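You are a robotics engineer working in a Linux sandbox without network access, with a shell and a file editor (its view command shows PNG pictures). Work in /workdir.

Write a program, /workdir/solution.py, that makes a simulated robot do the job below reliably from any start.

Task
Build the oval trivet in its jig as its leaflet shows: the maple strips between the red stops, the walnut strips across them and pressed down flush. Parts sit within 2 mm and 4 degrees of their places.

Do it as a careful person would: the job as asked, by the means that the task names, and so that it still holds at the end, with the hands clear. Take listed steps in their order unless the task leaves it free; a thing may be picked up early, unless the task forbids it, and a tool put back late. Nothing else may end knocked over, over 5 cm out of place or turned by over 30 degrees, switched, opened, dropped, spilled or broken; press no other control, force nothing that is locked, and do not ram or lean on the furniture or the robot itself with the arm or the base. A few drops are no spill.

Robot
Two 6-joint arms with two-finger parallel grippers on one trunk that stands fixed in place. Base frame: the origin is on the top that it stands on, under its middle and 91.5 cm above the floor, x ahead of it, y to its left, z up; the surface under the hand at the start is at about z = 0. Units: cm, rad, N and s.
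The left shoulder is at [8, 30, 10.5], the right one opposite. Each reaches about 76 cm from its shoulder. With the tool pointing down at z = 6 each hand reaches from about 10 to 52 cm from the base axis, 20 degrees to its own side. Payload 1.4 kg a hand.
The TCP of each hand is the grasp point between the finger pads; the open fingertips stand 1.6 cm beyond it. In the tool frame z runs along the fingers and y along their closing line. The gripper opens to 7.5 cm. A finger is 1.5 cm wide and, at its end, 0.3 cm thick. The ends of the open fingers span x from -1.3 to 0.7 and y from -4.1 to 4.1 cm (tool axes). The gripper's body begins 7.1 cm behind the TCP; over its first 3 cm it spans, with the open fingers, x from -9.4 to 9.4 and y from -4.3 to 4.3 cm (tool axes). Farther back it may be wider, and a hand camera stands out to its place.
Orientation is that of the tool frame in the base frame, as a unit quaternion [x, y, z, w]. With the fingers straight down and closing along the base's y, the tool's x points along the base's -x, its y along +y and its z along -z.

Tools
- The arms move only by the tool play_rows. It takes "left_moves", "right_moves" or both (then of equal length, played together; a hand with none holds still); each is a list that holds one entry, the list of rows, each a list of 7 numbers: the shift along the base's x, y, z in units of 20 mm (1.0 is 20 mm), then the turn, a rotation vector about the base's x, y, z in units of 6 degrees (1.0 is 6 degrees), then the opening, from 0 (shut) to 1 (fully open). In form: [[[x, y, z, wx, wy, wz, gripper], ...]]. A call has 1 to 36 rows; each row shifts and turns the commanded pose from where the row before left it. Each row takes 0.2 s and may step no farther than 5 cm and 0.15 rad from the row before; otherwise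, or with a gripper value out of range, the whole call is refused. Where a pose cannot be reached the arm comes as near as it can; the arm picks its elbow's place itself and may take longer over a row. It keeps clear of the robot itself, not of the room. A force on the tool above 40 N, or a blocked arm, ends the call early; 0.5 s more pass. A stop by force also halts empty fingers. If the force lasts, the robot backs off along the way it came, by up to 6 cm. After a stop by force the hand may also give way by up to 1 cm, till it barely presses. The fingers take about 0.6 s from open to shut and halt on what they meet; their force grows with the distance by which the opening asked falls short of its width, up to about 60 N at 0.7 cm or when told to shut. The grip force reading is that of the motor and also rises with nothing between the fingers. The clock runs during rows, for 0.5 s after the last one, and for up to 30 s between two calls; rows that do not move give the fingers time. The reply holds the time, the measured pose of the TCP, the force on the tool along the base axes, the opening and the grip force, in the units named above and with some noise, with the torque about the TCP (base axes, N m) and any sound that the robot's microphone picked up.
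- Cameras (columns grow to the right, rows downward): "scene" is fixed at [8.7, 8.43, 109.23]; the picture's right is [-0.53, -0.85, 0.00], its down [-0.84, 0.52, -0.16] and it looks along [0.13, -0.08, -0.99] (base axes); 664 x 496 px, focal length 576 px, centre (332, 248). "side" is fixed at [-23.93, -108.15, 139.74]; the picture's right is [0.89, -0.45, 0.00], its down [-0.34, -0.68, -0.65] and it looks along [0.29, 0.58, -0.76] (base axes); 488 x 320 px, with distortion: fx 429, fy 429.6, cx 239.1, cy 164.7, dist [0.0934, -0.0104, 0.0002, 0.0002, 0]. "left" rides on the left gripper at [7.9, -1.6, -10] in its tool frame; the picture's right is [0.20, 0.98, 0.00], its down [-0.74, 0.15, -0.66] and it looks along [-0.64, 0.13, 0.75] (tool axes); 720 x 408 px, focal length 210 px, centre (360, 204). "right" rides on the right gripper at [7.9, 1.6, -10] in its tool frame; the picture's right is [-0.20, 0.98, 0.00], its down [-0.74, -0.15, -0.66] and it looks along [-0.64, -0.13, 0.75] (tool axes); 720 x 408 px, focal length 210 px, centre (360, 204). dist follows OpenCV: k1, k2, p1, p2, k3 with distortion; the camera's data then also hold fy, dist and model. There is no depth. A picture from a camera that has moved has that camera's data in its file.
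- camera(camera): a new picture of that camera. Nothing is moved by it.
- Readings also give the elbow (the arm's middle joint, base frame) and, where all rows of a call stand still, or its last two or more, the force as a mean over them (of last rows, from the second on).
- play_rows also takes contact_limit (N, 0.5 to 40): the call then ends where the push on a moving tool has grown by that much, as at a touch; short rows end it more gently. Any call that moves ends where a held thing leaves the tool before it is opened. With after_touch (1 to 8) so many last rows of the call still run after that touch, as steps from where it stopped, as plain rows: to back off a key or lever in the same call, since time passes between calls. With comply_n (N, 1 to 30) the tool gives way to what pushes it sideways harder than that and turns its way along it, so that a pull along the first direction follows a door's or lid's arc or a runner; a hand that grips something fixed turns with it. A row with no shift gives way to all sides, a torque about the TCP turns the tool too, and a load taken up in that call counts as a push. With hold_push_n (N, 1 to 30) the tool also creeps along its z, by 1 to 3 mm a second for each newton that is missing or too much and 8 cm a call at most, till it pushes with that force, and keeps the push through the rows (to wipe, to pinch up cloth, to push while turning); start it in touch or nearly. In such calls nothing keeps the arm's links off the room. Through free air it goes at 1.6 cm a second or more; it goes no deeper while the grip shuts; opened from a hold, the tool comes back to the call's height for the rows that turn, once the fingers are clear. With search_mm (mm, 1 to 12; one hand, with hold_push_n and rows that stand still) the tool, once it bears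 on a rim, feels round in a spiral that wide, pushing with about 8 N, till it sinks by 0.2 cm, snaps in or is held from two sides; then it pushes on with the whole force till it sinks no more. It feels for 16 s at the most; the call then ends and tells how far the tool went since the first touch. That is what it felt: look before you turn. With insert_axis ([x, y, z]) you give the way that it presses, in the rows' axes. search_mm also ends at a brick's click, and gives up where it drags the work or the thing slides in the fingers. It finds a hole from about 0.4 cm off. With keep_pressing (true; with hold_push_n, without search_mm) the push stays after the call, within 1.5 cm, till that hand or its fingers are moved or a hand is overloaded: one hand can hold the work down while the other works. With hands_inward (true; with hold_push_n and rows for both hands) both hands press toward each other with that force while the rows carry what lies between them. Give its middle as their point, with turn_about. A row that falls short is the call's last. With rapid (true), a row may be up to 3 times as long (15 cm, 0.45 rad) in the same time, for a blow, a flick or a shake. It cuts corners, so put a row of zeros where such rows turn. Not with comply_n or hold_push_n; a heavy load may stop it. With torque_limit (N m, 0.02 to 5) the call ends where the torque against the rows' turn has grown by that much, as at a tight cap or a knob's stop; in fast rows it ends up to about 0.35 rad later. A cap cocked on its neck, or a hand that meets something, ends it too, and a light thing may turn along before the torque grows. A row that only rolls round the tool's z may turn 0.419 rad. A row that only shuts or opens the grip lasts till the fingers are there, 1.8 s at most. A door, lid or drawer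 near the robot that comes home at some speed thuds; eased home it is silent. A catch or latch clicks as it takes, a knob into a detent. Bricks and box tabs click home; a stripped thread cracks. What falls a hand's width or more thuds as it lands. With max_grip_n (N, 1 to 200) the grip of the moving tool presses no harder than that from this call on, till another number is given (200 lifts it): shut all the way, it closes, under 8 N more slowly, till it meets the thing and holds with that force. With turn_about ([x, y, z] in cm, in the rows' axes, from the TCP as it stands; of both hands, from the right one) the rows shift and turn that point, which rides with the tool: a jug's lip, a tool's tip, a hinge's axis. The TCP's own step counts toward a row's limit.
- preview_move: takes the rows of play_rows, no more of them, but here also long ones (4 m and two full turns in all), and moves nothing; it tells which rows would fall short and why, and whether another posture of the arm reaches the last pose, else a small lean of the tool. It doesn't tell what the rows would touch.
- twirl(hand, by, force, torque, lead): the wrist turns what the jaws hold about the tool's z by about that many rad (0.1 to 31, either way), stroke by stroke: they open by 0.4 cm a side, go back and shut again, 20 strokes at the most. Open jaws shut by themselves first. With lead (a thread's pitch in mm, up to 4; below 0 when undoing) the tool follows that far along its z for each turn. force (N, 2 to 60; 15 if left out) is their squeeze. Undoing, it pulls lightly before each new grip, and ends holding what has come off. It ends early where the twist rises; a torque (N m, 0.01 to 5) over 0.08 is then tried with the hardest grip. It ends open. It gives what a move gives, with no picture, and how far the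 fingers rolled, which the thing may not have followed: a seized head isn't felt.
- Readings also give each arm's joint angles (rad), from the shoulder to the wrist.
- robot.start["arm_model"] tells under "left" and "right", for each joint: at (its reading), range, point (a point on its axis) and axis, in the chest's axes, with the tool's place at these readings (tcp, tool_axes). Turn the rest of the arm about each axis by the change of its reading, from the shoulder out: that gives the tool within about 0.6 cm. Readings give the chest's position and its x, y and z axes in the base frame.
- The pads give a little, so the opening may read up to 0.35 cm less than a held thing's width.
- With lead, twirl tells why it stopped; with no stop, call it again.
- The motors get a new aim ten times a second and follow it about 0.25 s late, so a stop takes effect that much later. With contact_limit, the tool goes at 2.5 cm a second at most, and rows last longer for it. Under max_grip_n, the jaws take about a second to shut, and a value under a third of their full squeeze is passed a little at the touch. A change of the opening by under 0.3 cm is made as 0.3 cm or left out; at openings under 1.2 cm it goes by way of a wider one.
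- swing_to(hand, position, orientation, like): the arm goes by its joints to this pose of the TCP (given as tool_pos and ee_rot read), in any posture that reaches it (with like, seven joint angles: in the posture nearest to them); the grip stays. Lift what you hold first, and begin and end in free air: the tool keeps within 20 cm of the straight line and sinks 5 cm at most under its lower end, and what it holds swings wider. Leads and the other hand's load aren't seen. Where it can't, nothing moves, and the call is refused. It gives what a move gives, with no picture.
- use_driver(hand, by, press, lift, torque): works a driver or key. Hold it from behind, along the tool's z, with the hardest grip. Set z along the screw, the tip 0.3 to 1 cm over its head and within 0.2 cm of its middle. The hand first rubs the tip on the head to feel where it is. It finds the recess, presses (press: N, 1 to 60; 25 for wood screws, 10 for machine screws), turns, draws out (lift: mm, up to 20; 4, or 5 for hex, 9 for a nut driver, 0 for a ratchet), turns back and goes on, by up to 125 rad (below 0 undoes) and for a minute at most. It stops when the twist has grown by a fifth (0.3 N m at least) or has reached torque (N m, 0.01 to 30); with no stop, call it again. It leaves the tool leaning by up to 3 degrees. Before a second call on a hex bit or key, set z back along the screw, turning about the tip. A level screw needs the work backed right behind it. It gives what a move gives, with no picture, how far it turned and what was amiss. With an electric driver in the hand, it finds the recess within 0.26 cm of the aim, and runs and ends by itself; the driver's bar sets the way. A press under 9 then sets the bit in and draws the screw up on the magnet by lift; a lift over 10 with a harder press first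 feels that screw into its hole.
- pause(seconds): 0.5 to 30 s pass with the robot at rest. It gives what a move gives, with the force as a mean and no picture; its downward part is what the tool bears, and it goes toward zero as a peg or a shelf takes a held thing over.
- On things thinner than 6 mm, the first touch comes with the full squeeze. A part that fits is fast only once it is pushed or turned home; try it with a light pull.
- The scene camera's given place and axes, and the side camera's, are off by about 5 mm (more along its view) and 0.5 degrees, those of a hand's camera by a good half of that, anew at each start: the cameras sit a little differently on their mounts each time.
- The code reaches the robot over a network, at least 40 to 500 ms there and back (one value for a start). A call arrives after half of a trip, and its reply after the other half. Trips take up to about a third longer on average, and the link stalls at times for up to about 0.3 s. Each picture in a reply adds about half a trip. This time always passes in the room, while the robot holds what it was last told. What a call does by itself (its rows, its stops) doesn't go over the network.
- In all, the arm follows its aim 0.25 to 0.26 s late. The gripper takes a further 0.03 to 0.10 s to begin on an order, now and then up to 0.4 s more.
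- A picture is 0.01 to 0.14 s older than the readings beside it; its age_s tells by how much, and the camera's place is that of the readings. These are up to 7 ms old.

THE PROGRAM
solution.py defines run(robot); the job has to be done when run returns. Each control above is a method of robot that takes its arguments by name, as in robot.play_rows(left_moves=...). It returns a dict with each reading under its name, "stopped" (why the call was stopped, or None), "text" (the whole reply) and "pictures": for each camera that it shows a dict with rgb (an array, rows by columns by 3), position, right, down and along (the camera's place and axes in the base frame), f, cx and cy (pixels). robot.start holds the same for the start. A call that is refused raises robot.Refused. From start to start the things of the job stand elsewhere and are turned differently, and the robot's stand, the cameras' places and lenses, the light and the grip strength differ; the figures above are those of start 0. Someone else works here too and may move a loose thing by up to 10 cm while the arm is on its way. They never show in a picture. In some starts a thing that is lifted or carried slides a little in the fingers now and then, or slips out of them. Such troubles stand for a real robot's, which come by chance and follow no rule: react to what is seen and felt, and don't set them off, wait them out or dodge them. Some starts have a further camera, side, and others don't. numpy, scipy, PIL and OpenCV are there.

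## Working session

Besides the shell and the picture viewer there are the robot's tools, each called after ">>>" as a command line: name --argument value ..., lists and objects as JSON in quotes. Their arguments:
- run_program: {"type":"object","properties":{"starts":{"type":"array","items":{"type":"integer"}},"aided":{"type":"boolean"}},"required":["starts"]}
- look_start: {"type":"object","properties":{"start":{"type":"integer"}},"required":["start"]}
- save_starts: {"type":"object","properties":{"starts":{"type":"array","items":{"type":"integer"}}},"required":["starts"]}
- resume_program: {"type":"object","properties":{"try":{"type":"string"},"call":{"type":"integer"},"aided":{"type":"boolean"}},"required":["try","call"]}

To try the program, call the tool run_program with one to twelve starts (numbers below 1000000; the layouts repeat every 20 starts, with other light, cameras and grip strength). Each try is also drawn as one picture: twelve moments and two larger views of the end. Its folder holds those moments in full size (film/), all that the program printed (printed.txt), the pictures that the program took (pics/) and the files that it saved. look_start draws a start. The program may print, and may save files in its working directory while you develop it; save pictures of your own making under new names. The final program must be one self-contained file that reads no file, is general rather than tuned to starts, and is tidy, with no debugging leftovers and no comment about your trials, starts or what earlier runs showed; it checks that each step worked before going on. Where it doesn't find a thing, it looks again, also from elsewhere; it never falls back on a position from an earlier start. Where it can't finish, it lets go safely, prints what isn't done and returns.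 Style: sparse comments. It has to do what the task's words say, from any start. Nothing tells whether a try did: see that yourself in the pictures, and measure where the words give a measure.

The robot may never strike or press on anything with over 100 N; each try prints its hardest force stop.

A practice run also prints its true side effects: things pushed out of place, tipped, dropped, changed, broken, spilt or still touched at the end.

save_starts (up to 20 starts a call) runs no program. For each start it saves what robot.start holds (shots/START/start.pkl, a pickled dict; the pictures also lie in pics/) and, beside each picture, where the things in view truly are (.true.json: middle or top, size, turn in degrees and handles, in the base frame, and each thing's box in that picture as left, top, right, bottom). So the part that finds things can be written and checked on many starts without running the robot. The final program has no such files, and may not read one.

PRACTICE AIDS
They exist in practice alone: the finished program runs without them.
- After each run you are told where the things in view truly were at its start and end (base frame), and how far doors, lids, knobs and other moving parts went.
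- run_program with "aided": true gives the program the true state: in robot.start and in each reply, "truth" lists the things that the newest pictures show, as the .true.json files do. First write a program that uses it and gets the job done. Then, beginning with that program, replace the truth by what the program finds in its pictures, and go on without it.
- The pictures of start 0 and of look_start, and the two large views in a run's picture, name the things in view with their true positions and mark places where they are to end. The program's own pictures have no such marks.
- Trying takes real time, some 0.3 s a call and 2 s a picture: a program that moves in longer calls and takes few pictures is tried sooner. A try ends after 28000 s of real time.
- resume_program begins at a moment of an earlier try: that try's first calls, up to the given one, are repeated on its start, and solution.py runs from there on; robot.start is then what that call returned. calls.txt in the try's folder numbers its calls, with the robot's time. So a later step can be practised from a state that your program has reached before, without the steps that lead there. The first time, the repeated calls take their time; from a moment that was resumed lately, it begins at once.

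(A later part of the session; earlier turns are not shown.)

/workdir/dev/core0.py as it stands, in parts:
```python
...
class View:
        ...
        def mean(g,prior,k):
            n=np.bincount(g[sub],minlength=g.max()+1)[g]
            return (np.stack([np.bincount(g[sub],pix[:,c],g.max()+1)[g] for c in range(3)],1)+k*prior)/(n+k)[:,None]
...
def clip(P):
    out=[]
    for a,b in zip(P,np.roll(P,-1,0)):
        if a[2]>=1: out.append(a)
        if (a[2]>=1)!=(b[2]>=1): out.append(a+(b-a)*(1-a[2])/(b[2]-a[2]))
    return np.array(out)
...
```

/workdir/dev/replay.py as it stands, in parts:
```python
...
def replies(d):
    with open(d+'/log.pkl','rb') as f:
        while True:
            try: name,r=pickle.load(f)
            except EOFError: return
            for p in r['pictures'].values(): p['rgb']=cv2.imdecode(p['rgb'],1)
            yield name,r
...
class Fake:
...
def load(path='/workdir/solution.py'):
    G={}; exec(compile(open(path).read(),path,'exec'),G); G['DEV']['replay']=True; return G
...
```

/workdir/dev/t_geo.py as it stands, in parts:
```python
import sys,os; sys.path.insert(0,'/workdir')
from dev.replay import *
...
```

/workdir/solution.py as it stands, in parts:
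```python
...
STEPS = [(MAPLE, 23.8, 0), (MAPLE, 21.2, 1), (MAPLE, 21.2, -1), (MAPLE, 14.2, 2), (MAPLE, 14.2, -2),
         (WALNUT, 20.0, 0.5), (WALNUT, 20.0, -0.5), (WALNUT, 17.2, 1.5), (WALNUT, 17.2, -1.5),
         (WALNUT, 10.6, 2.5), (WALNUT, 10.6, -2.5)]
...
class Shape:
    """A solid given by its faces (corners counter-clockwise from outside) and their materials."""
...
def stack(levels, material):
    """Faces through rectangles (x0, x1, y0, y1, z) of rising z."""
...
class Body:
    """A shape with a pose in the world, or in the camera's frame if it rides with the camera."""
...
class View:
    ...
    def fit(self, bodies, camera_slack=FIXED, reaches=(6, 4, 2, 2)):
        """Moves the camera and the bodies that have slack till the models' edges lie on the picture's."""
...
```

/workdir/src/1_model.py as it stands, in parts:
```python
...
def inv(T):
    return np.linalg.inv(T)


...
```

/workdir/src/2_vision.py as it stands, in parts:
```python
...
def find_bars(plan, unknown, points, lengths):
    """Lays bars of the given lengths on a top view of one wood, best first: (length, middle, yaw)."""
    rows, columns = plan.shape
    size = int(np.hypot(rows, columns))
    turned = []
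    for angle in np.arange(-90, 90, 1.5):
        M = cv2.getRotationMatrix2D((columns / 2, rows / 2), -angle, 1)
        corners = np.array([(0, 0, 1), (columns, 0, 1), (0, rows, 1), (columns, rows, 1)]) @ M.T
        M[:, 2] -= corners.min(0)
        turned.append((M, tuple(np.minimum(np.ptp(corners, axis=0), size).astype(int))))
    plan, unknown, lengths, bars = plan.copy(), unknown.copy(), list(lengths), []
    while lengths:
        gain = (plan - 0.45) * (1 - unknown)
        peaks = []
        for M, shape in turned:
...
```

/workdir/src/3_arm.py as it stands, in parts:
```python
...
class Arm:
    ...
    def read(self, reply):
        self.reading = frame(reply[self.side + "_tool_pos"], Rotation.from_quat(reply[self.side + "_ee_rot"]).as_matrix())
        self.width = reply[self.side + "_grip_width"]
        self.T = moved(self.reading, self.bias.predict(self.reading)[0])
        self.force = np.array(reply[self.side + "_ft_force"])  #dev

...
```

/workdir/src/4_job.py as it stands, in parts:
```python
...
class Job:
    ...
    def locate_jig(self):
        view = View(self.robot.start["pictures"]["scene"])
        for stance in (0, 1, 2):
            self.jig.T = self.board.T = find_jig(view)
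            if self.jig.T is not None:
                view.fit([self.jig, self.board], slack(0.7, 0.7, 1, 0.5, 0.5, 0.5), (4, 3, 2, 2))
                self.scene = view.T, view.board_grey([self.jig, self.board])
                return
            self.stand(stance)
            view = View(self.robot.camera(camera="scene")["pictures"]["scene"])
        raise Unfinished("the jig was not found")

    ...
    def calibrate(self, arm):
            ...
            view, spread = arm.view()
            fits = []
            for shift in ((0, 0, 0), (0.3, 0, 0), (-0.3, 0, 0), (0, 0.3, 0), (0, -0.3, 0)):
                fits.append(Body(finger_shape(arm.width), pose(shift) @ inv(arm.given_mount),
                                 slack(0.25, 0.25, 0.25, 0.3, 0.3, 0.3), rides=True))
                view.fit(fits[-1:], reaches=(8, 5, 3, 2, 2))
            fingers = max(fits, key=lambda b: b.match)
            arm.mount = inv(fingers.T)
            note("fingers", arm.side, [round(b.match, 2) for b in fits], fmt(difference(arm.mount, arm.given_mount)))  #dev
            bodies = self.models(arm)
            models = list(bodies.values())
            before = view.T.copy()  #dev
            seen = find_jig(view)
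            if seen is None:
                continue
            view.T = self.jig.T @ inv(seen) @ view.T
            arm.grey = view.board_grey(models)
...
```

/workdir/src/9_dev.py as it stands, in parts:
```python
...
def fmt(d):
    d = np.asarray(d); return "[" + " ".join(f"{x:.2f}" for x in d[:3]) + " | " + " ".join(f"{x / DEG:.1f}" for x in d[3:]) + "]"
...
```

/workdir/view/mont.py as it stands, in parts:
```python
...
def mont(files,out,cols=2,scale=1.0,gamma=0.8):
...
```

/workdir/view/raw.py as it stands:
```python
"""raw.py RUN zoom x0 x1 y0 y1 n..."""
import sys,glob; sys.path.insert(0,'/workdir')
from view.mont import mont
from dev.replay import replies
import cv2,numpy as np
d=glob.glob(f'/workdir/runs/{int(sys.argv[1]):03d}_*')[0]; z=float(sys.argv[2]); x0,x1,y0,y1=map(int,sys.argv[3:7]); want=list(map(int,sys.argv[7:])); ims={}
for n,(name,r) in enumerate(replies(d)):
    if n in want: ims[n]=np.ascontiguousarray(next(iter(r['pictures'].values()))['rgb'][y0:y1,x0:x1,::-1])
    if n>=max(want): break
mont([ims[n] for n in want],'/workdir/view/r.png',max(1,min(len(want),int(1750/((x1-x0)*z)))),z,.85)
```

```bash
cd /workdir; grep "look" runs/007_start2/log.txt | awk '$1>=94 && $1<=114 || $1>=153 && $1<=177' | cut -c1-210; python3 - <<'E'
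import sys; sys.path.insert(0,'/workdir')
from dev.replay import *
G=load(); d='/workdir/runs/007_start2'
R=list(replies(d)); V,inv,diff,fmt=G['View'],G['inv'],G['difference'],G['fmt']
def rd(r,s): return G['frame'](r[s+'_tool_pos'],G['Rotation'].from_quat(r[s+'_ee_rot']).as_matrix())
M=inv(rd(R[0][1],'left'))@V(R[0][1]['pictures']['left']).T
for n in range(94,111):
    name,r=R[n]
    if name=='camera': print(n,'   pic-reply',fmt(diff(V(r['pictures']['left']).T@inv(M),last)),r['pictures']['left']['age_s'])
    else: T=rd(r,'left'); print(n,r['t'],r['left_tool_pos'],r['left_joint angles']); last=T
E
```

```text
 96     look l [-0.53 0.68 -1.23 | 2.0 1.7 0.2] sd 0.42 17:0.82/67 H14:0.73/172 board:0.89/157 jig:0.71/1084 fingers:0.53/110 hold [-0.04 -0.01 -0.06 | 0.5 -0.0 0.2]
 98     look l [-0.09 0.05 0.25 | -0.0 0.2 -0.6] sd 0.27 H14:0.61/179 board:0.54/154 jig:0.29/1155 fingers:0.47/107 hold [0.05 -0.01 -0.07 | -0.1 0.3 -0.1]
100     look l [0.21 -0.35 0.38 | -0.8 -0.9 0.3] sd 0.22 17:0.77/67 H14:0.77/177 board:0.87/163 jig:0.71/1168 fingers:0.57/109 hold [-0.05 0.01 0.07 | 0.3 -0.2 0.1]
102     look l [-0.00 0.02 -0.08 | 0.0 0.1 0.0] sd 0.20 17:0.79/64 H14:0.69/179 board:0.92/160 jig:0.69/1177 fingers:0.49/109 hold [0.04 -0.01 -0.06 | -0.2 0.0 -0.0]
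104     look l [-0.04 -0.15 0.20 | -0.3 -0.2 -0.1] sd 0.21 17:0.80/64 H14:0.76/178 board:0.90/165 jig:0.70/1186 fingers:0.58/109 hold [-0.05 0.01 0.06 | 0.2 -0.1 0.0]
106     look l [0.02 0.04 -0.11 | 0.1 0.1 0.1] sd 0.20 17:0.83/66 H14:0.74/180 board:0.90/153 jig:0.68/1179 fingers:0.52/107 hold [0.07 -0.01 -0.08 | -0.3 0.2 -0.0]
108     look l [-0.07 -0.04 -0.02 | 0.1 0.0 -0.1] sd 0.20 17:0.82/62 H14:0.72/178 board:0.91/163 jig:0.68/1203 fingers:0.52/107 hold [-0.01 -0.00 0.00 | -0.1 -0.1 0.0]
110     look l [0.09 0.09 0.14 | -0.1 -0.0 0.2] sd 0.21 17:0.83/63 H14:0.82/172 board:0.90/152 jig:0.70/1209 fingers:0.55/106 hold [0.04 -0.00 -0.06 | -0.2 0.0 0.0]
114     look l [0.16 -0.18 0.33 | -1.0 -0.3 -0.0] sd 0.32 20:0.84/63 17:0.19/96 14:0.53/141 board:0.49/166 jig:0.43/955 fingers:0.78/120
155     look r [0.04 -0.23 -0.18 | -0.3 0.1 0.0] sd 0.55 20:0.70/94 17:0.77/152 17:0.84/235 10:0.82/91 10:0.86/108 H20:0.47/187 board:0.78/132 jig:0.82/1676 fingers:0.56/108 hold [-0.08 0.01 0.04 | 0.0 -0.0 0.2
157     look r [0.11 -0.14 0.04 | -0.0 -0.0 -0.2] sd 0.18 20:0.67/92 17:0.81/138 17:0.84/238 10:0.81/92 10:0.84/108 H20:0.47/188 board:0.79/157 jig:0.80/1678 fingers:0.53/107 hold [0.00 0.00 -0.01 | -0.1 0.0 0.
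159     look r [-0.00 -0.01 -0.02 | 0.0 0.0 0.0] sd 0.16 20:0.64/96 17:0.79/138 17:0.85/235 10:0.78/90 10:0.82/106 H20:0.47/187 board:0.79/171 jig:0.80/1667 fingers:0.51/107 hold [-0.00 0.00 -0.00 | -0.0 0.0 0.
161     look r [-0.02 0.00 -0.01 | 0.0 0.0 0.0] sd 0.16 20:0.64/98 17:0.79/134 17:0.85/236 10:0.80/91 10:0.84/105 H20:0.48/187 board:0.80/165 jig:0.79/1689 fingers:0.52/107 hold [0.00 0.00 -0.00 | -0.0 0.1 -0.0
163     look r [-0.06 0.05 0.01 | 0.0 0.0 0.2] sd 0.16 20:0.66/99 17:0.80/135 17:0.84/235 10:0.80/91 10:0.84/107 H20:0.50/185 board:0.81/163 jig:0.80/1694 fingers:0.53/107 hold [0.01 0.01 -0.03 | -0.0 0.2 0.0]
165     look r [0.01 -0.01 -0.01 | -0.0 -0.0 0.1] sd 0.18 20:0.50/78 17:0.84/129 17:0.85/239 10:0.72/93 10:0.82/101 H20:0.49/183 board:0.84/163 jig:0.80/1736 fingers:0.54/107 hold [0.00 0.00 -0.02 | -0.1 0.0 0.
167     look r [0.03 -0.01 -0.00 | 0.1 0.0 -0.0] sd 0.16 20:0.53/65 17:0.82/113 17:0.86/236 10:0.73/93 10:0.81/102 H20:0.55/181 board:0.83/163 jig:0.80/1749 fingers:0.46/106 hold [-0.02 -0.00 0.02 | -0.1 -0.6 -
169     look r [0.00 0.01 0.12 | 0.1 -0.2 0.1] sd 0.16 20:0.67/61 17:0.82/110 17:0.86/235 10:0.72/87 10:0.81/98 H20:0.52/178 board:0.83/162 jig:0.80/1756 fingers:0.48/104 hold [-0.02 0.01 -0.03 | -0.0 -0.3 -0.1
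171     look r [0.07 -0.02 0.13 | 0.1 -0.2 -0.1] sd 0.16 20:0.59/61 17:0.79/112 17:0.85/236 10:0.72/87 10:0.82/97 H20:0.53/176 board:0.84/160 jig:0.80/1720 fingers:0.48/105 hold [-0.00 0.01 -0.01 | -0.1 -0.1 -0
173     look r [-0.11 0.14 0.10 | -0.2 -0.3 0.7] sd 0.16 20:0.63/65 17:0.78/112 17:0.81/233 10:0.68/84 10:0.81/99 H20:0.45/180 board:0.39/177 jig:0.20/1752 fingers:0.48/101 hold [0.02 0.00 -0.01 | -0.1 0.5 0.1]
177     look r [0.02 -0.11 -0.22 | -0.2 0.5 -0.5] sd 0.25 20:0.51/116 17:0.73/144 17:0.87/215 10:0.80/89 10:0.85/105 20:0.64/159 board:0.76/149 jig:0.84/1672 fingers:0.79/110
94 120.3 [27.58, 8.38, 8.84] [0.824, -0.066, 0.0, 2.042, 0.827, 1.836, 0.864]
95 123.3 [38.57, -11.59, 9.79] [0.888, 0.88, 0.0, 0.684, 1.182, 1.363, -0.609]
96    pic-reply [-0.11 0.13 -0.19 | 0.4 0.4 0.1] 0.044
97 125.2 [38.24, -11.45, 7.28] [0.892, 0.852, 0.0, 0.833, 1.077, 1.365, -0.607]
98    pic-reply [0.00 -0.01 0.05 | -0.2 0.1 0.0] 0.032
99 126.4 [38.6, -11.96, 7.55] [0.89, 0.833, 0.0, 0.866, 1.025, 1.36, -0.606]
100    pic-reply [0.06 0.08 -0.03 | -0.1 0.1 0.0] 0.023
101 127.8 [38.3, -11.53, 7.04] [0.89, 0.82, 0.0, 0.904, 1.014, 1.361, -0.602]
102    pic-reply [0.00 0.00 0.02 | -0.2 -0.0 0.1] 0.015
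103 129.0 [38.66, -11.69, 7.43] [0.887, 0.838, 0.0, 0.857, 1.038, 1.36, -0.604]
104    pic-reply [0.02 -0.01 0.02 | -0.1 0.1 0.0] 0.03
105 130.2 [38.37, -11.37, 6.72] [0.888, 0.836, 0.0, 0.883, 1.033, 1.365, -0.604]
106    pic-reply [-0.02 0.00 0.06 | -0.1 0.1 -0.1] 0.038
107 131.4 [38.65, -11.47, 7.17] [0.885, 0.84, 0.0, 0.862, 1.042, 1.363, -0.609]
108    pic-reply [-0.09 0.11 -0.10 | 0.2 0.2 0.0] 0.02
109 133.7 [38.48, -11.38, 6.21] [0.885, 0.831, 0.0, 0.916, 1.002, 1.356, -0.609]
110    pic-reply [-0.01 -0.00 0.02 | -0.1 0.0 -0.1] 0.019
```

```bash
cd /workdir; python3 view/raw.py 7 3.6 150 390 0 130 13 23 && cp view/r.png view/a.png && python3 view/raw.py 7 3.6 330 570 0 130 47 69 && python3 -c "
import cv2,numpy as np
cv2.imwrite('view/r.png',np.vstack([cv2.imread('view/a.png'),cv2.imread('view/r.png')]))" && echo ok
```

```text
ok
```

View /workdir/view/r.png

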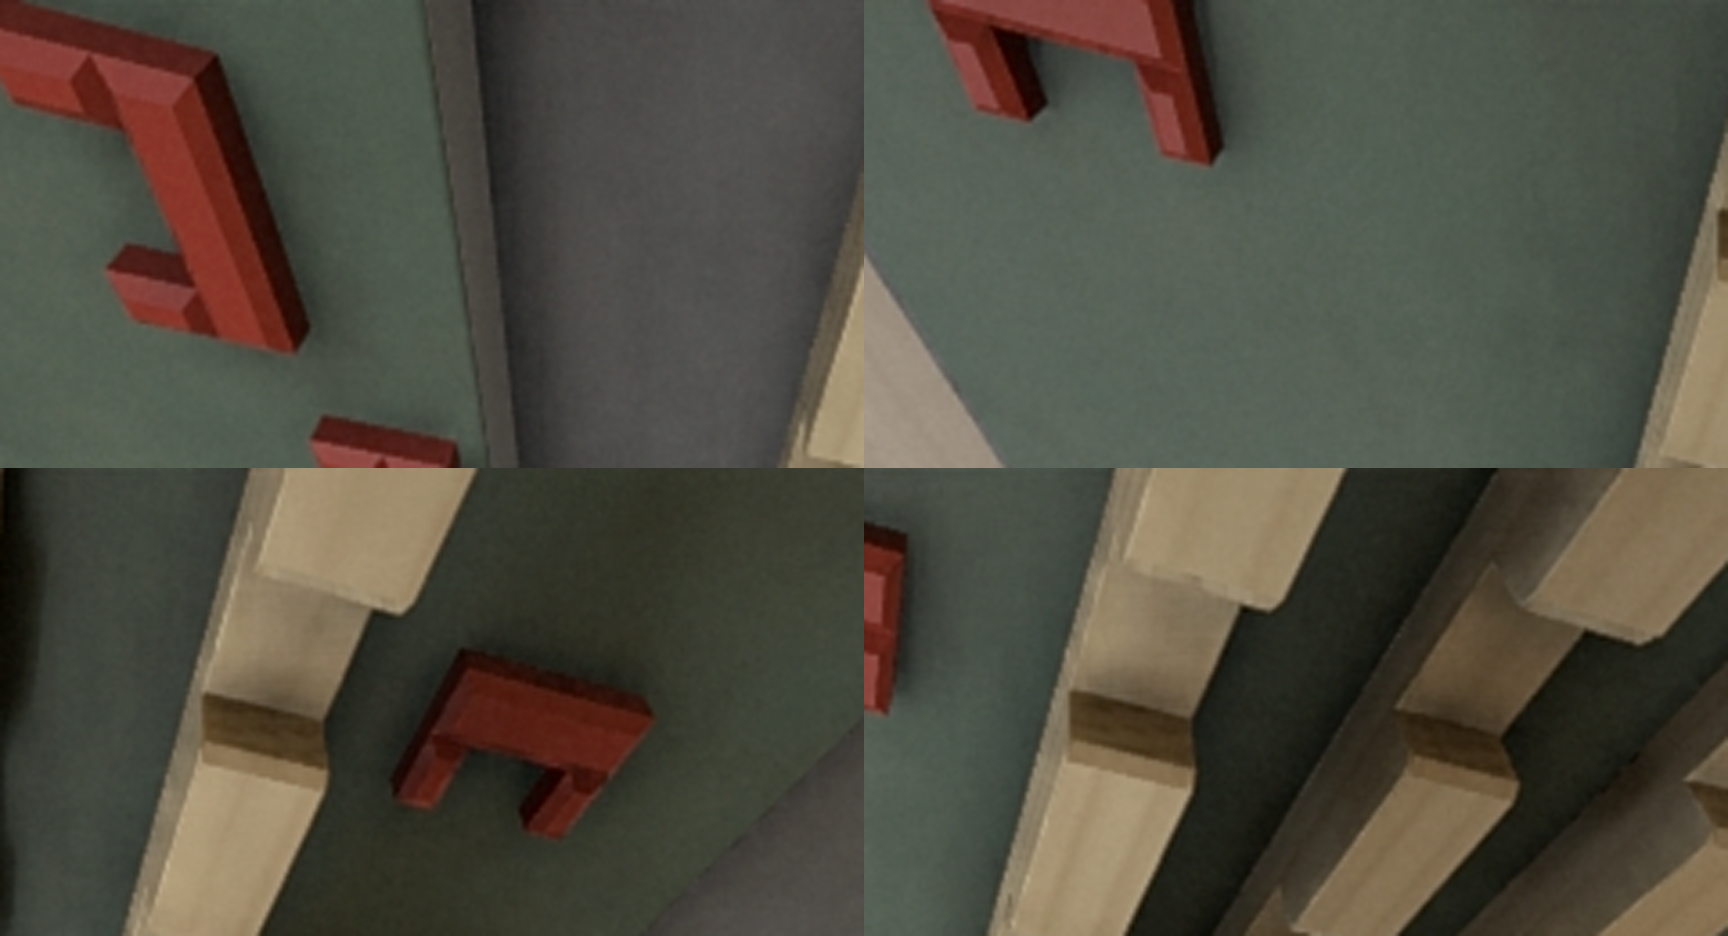

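```bash
cd /workdir; cp solution.py dev/sol7.py; cat > dev/t_geo.py <<'E'
import sys,os,itertools; sys.path.insert(0,'/workdir')
from dev.replay import *
G=load('/workdir/dev/sol7.py'); G['DEV']['looks']={}; G['DEV']['draw']=False; G['note']=lambda *a:None
os.chdir('/workdir/view')
try: G['run'](Fake('/workdir/runs/007_start2',G,165))
except Done: pass
L=G['DEV']['looks']; Body,stack,Shape=G['Body'],G['stack'],G['Shape']; STEPS=G['STEPS']
use={7:0,9:0,11:0,13:0,21:0,23:0,29:0,33:1,45:1,47:1,67:2,69:2,102:3,104:3,134:4,136:4,145:5,147:5,159:5,163:5}
g=dict(top=2.62,stop=3.2,bev=.15,out=1.15,inn=.63,back=.7,arm=.8,gap=.05,px=10.5,py=13,mz=0.0)
def jig(g,n):
    f=stack([(-g['px'],g['px'],-g['py'],g['py'],z) for z in (1.2,g['top'])],G['GREY']); f[0]=(f[0][0],G['GREEN'])
    for (row,length),s in itertools.product(G['MAPLE_ROWS'].items(),(1,-1)):
        x,y=row*3.4,length/2+g['gap']
        for x0,x1,y0,y1 in ((x-g['out'],x+g['out'],y,y+g['back']),(x-g['out'],x-g['inn'],y-g['arm'],y),(x+g['inn'],x+g['out'],y-g['arm'],y)):
            b=g['bev']; f+=stack([(x0,x1,s*y0,s*y1,g['top']),(x0,x1,s*y0,s*y1,g['stop']-b),(x0+b,x1-b,s*(y0+b),s*(y1-b),g['stop'])],G['RED'])
    for st in STEPS[:n]:
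        T=G['place'](st); T[2,3]=g['top']+.9+g['mz']; f+=[(G['apply'](T,c),w) for c,w in G['strip_faces'](*st[:2])]
    return Shape(f)
def score(g,keep=False):
    tot=[];J={n:jig(g,n) for n in set(use.values())}
    for n,k in use.items():
        view,T,bodies,spread,_,_=L[n]
        ms={key:Body(J[k] if key=='jig' else b.shape,b.T,b.slack,b.rides) for key,b in bodies.items()}
        view.T=T.copy(); view.fit(list(ms.values()),8*spread,(2,2) if not keep else (3,2,2))
        tot.append(np.array([sum(m.match*m.samples for m in ms.values() if not m.rides),sum(m.samples for m in ms.values() if not m.rides)]))
        if keep: L[n]=(view,view.T.copy(),ms,spread,0,0)
    tot=np.array(tot); return (tot[:,0]/tot[:,1]).mean()
print(score(g,True))
for rnd in range(2):
    for k in g:
        xs=np.array([-.08,-.04,0,.04,.08])*(.6 if k in('inn','gap','bev') else 1); ys=[score({**g,k:g[k]+x}) for x in xs]
        a,b,_=np.polyfit(xs,ys,2); g[k]=round(g[k]+(np.clip(-b/2/a,xs[0],xs[-1]) if a<0 else xs[np.argmax(ys)]),3)
        print(k,g[k],np.round(ys,3),flush=True); score(g,True)
E
timeout 570 python3 dev/t_geo.py
```

```text
end of replay 166 play_rows play_rows
0.781818009727363
top 2.604 [0.776 0.782 0.783 0.777 0.77 ]
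stop 3.224 [0.774 0.779 0.784 0.783 0.781]
bev 0.138 [0.783 0.783 0.784 0.783 0.78 ]
out 1.141 [0.775 0.782 0.784 0.778 0.771]
inn 0.638 [0.781 0.783 0.784 0.784 0.783]
back 0.697 [0.776 0.783 0.784 0.782 0.776]
arm 0.786 [0.781 0.784 0.785 0.781 0.778]
gap 0.048 [0.782 0.784 0.785 0.784 0.781]
px 10.481 [0.779 0.786 0.785 0.779 0.769]
py 12.993 [0.783 0.786 0.785 0.785 0.782]
mz -0.001 [0.778 0.784 0.787 0.784 0.778]
top 2.617 [0.773 0.782 0.787 0.787 0.779]
stop 3.235 [0.778 0.785 0.787 0.787 0.782]
bev 0.131 [0.786 0.788 0.787 0.787 0.784]
out 1.138 [0.777 0.783 0.788 0.783 0.775]
inn 0.64 [0.785 0.786 0.787 0.786 0.785]
back 0.697 [0.779 0.785 0.788 0.785 0.779]
arm 0.785 [0.782 0.786 0.788 0.786 0.782]
gap 0.045 [0.784 0.788 0.787 0.786 0.783]
px 10.476 [0.777 0.787 0.788 0.784 0.775]
py 12.986 [0.784 0.788 0.787 0.787 0.783]
mz -0.003 [0.779 0.786 0.788 0.785 0.779]
```

```bash
cd /workdir; ls runs/007_start2/film; python3 - <<'E'
import cv2,glob
from view.mont import mont
fs=sorted(glob.glob('runs/007_start2/film/*.png'))
print([cv2.imread(f).shape for f in fs][:3])
mont([fs[i] for i in (1,3,6,9)],'view/r.png',2,1.2,.75)
E
```

```text
00_0s.png
01_6s.png
02_22s.png
03_49s.png
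04_68s.png
05_86s.png
06_100s.png
07_113s.png
08_134s.png
09_171s.png
10_206s.png
11_237s.png
[(400, 640, 3), (400, 640, 3), (400, 640, 3)]
```

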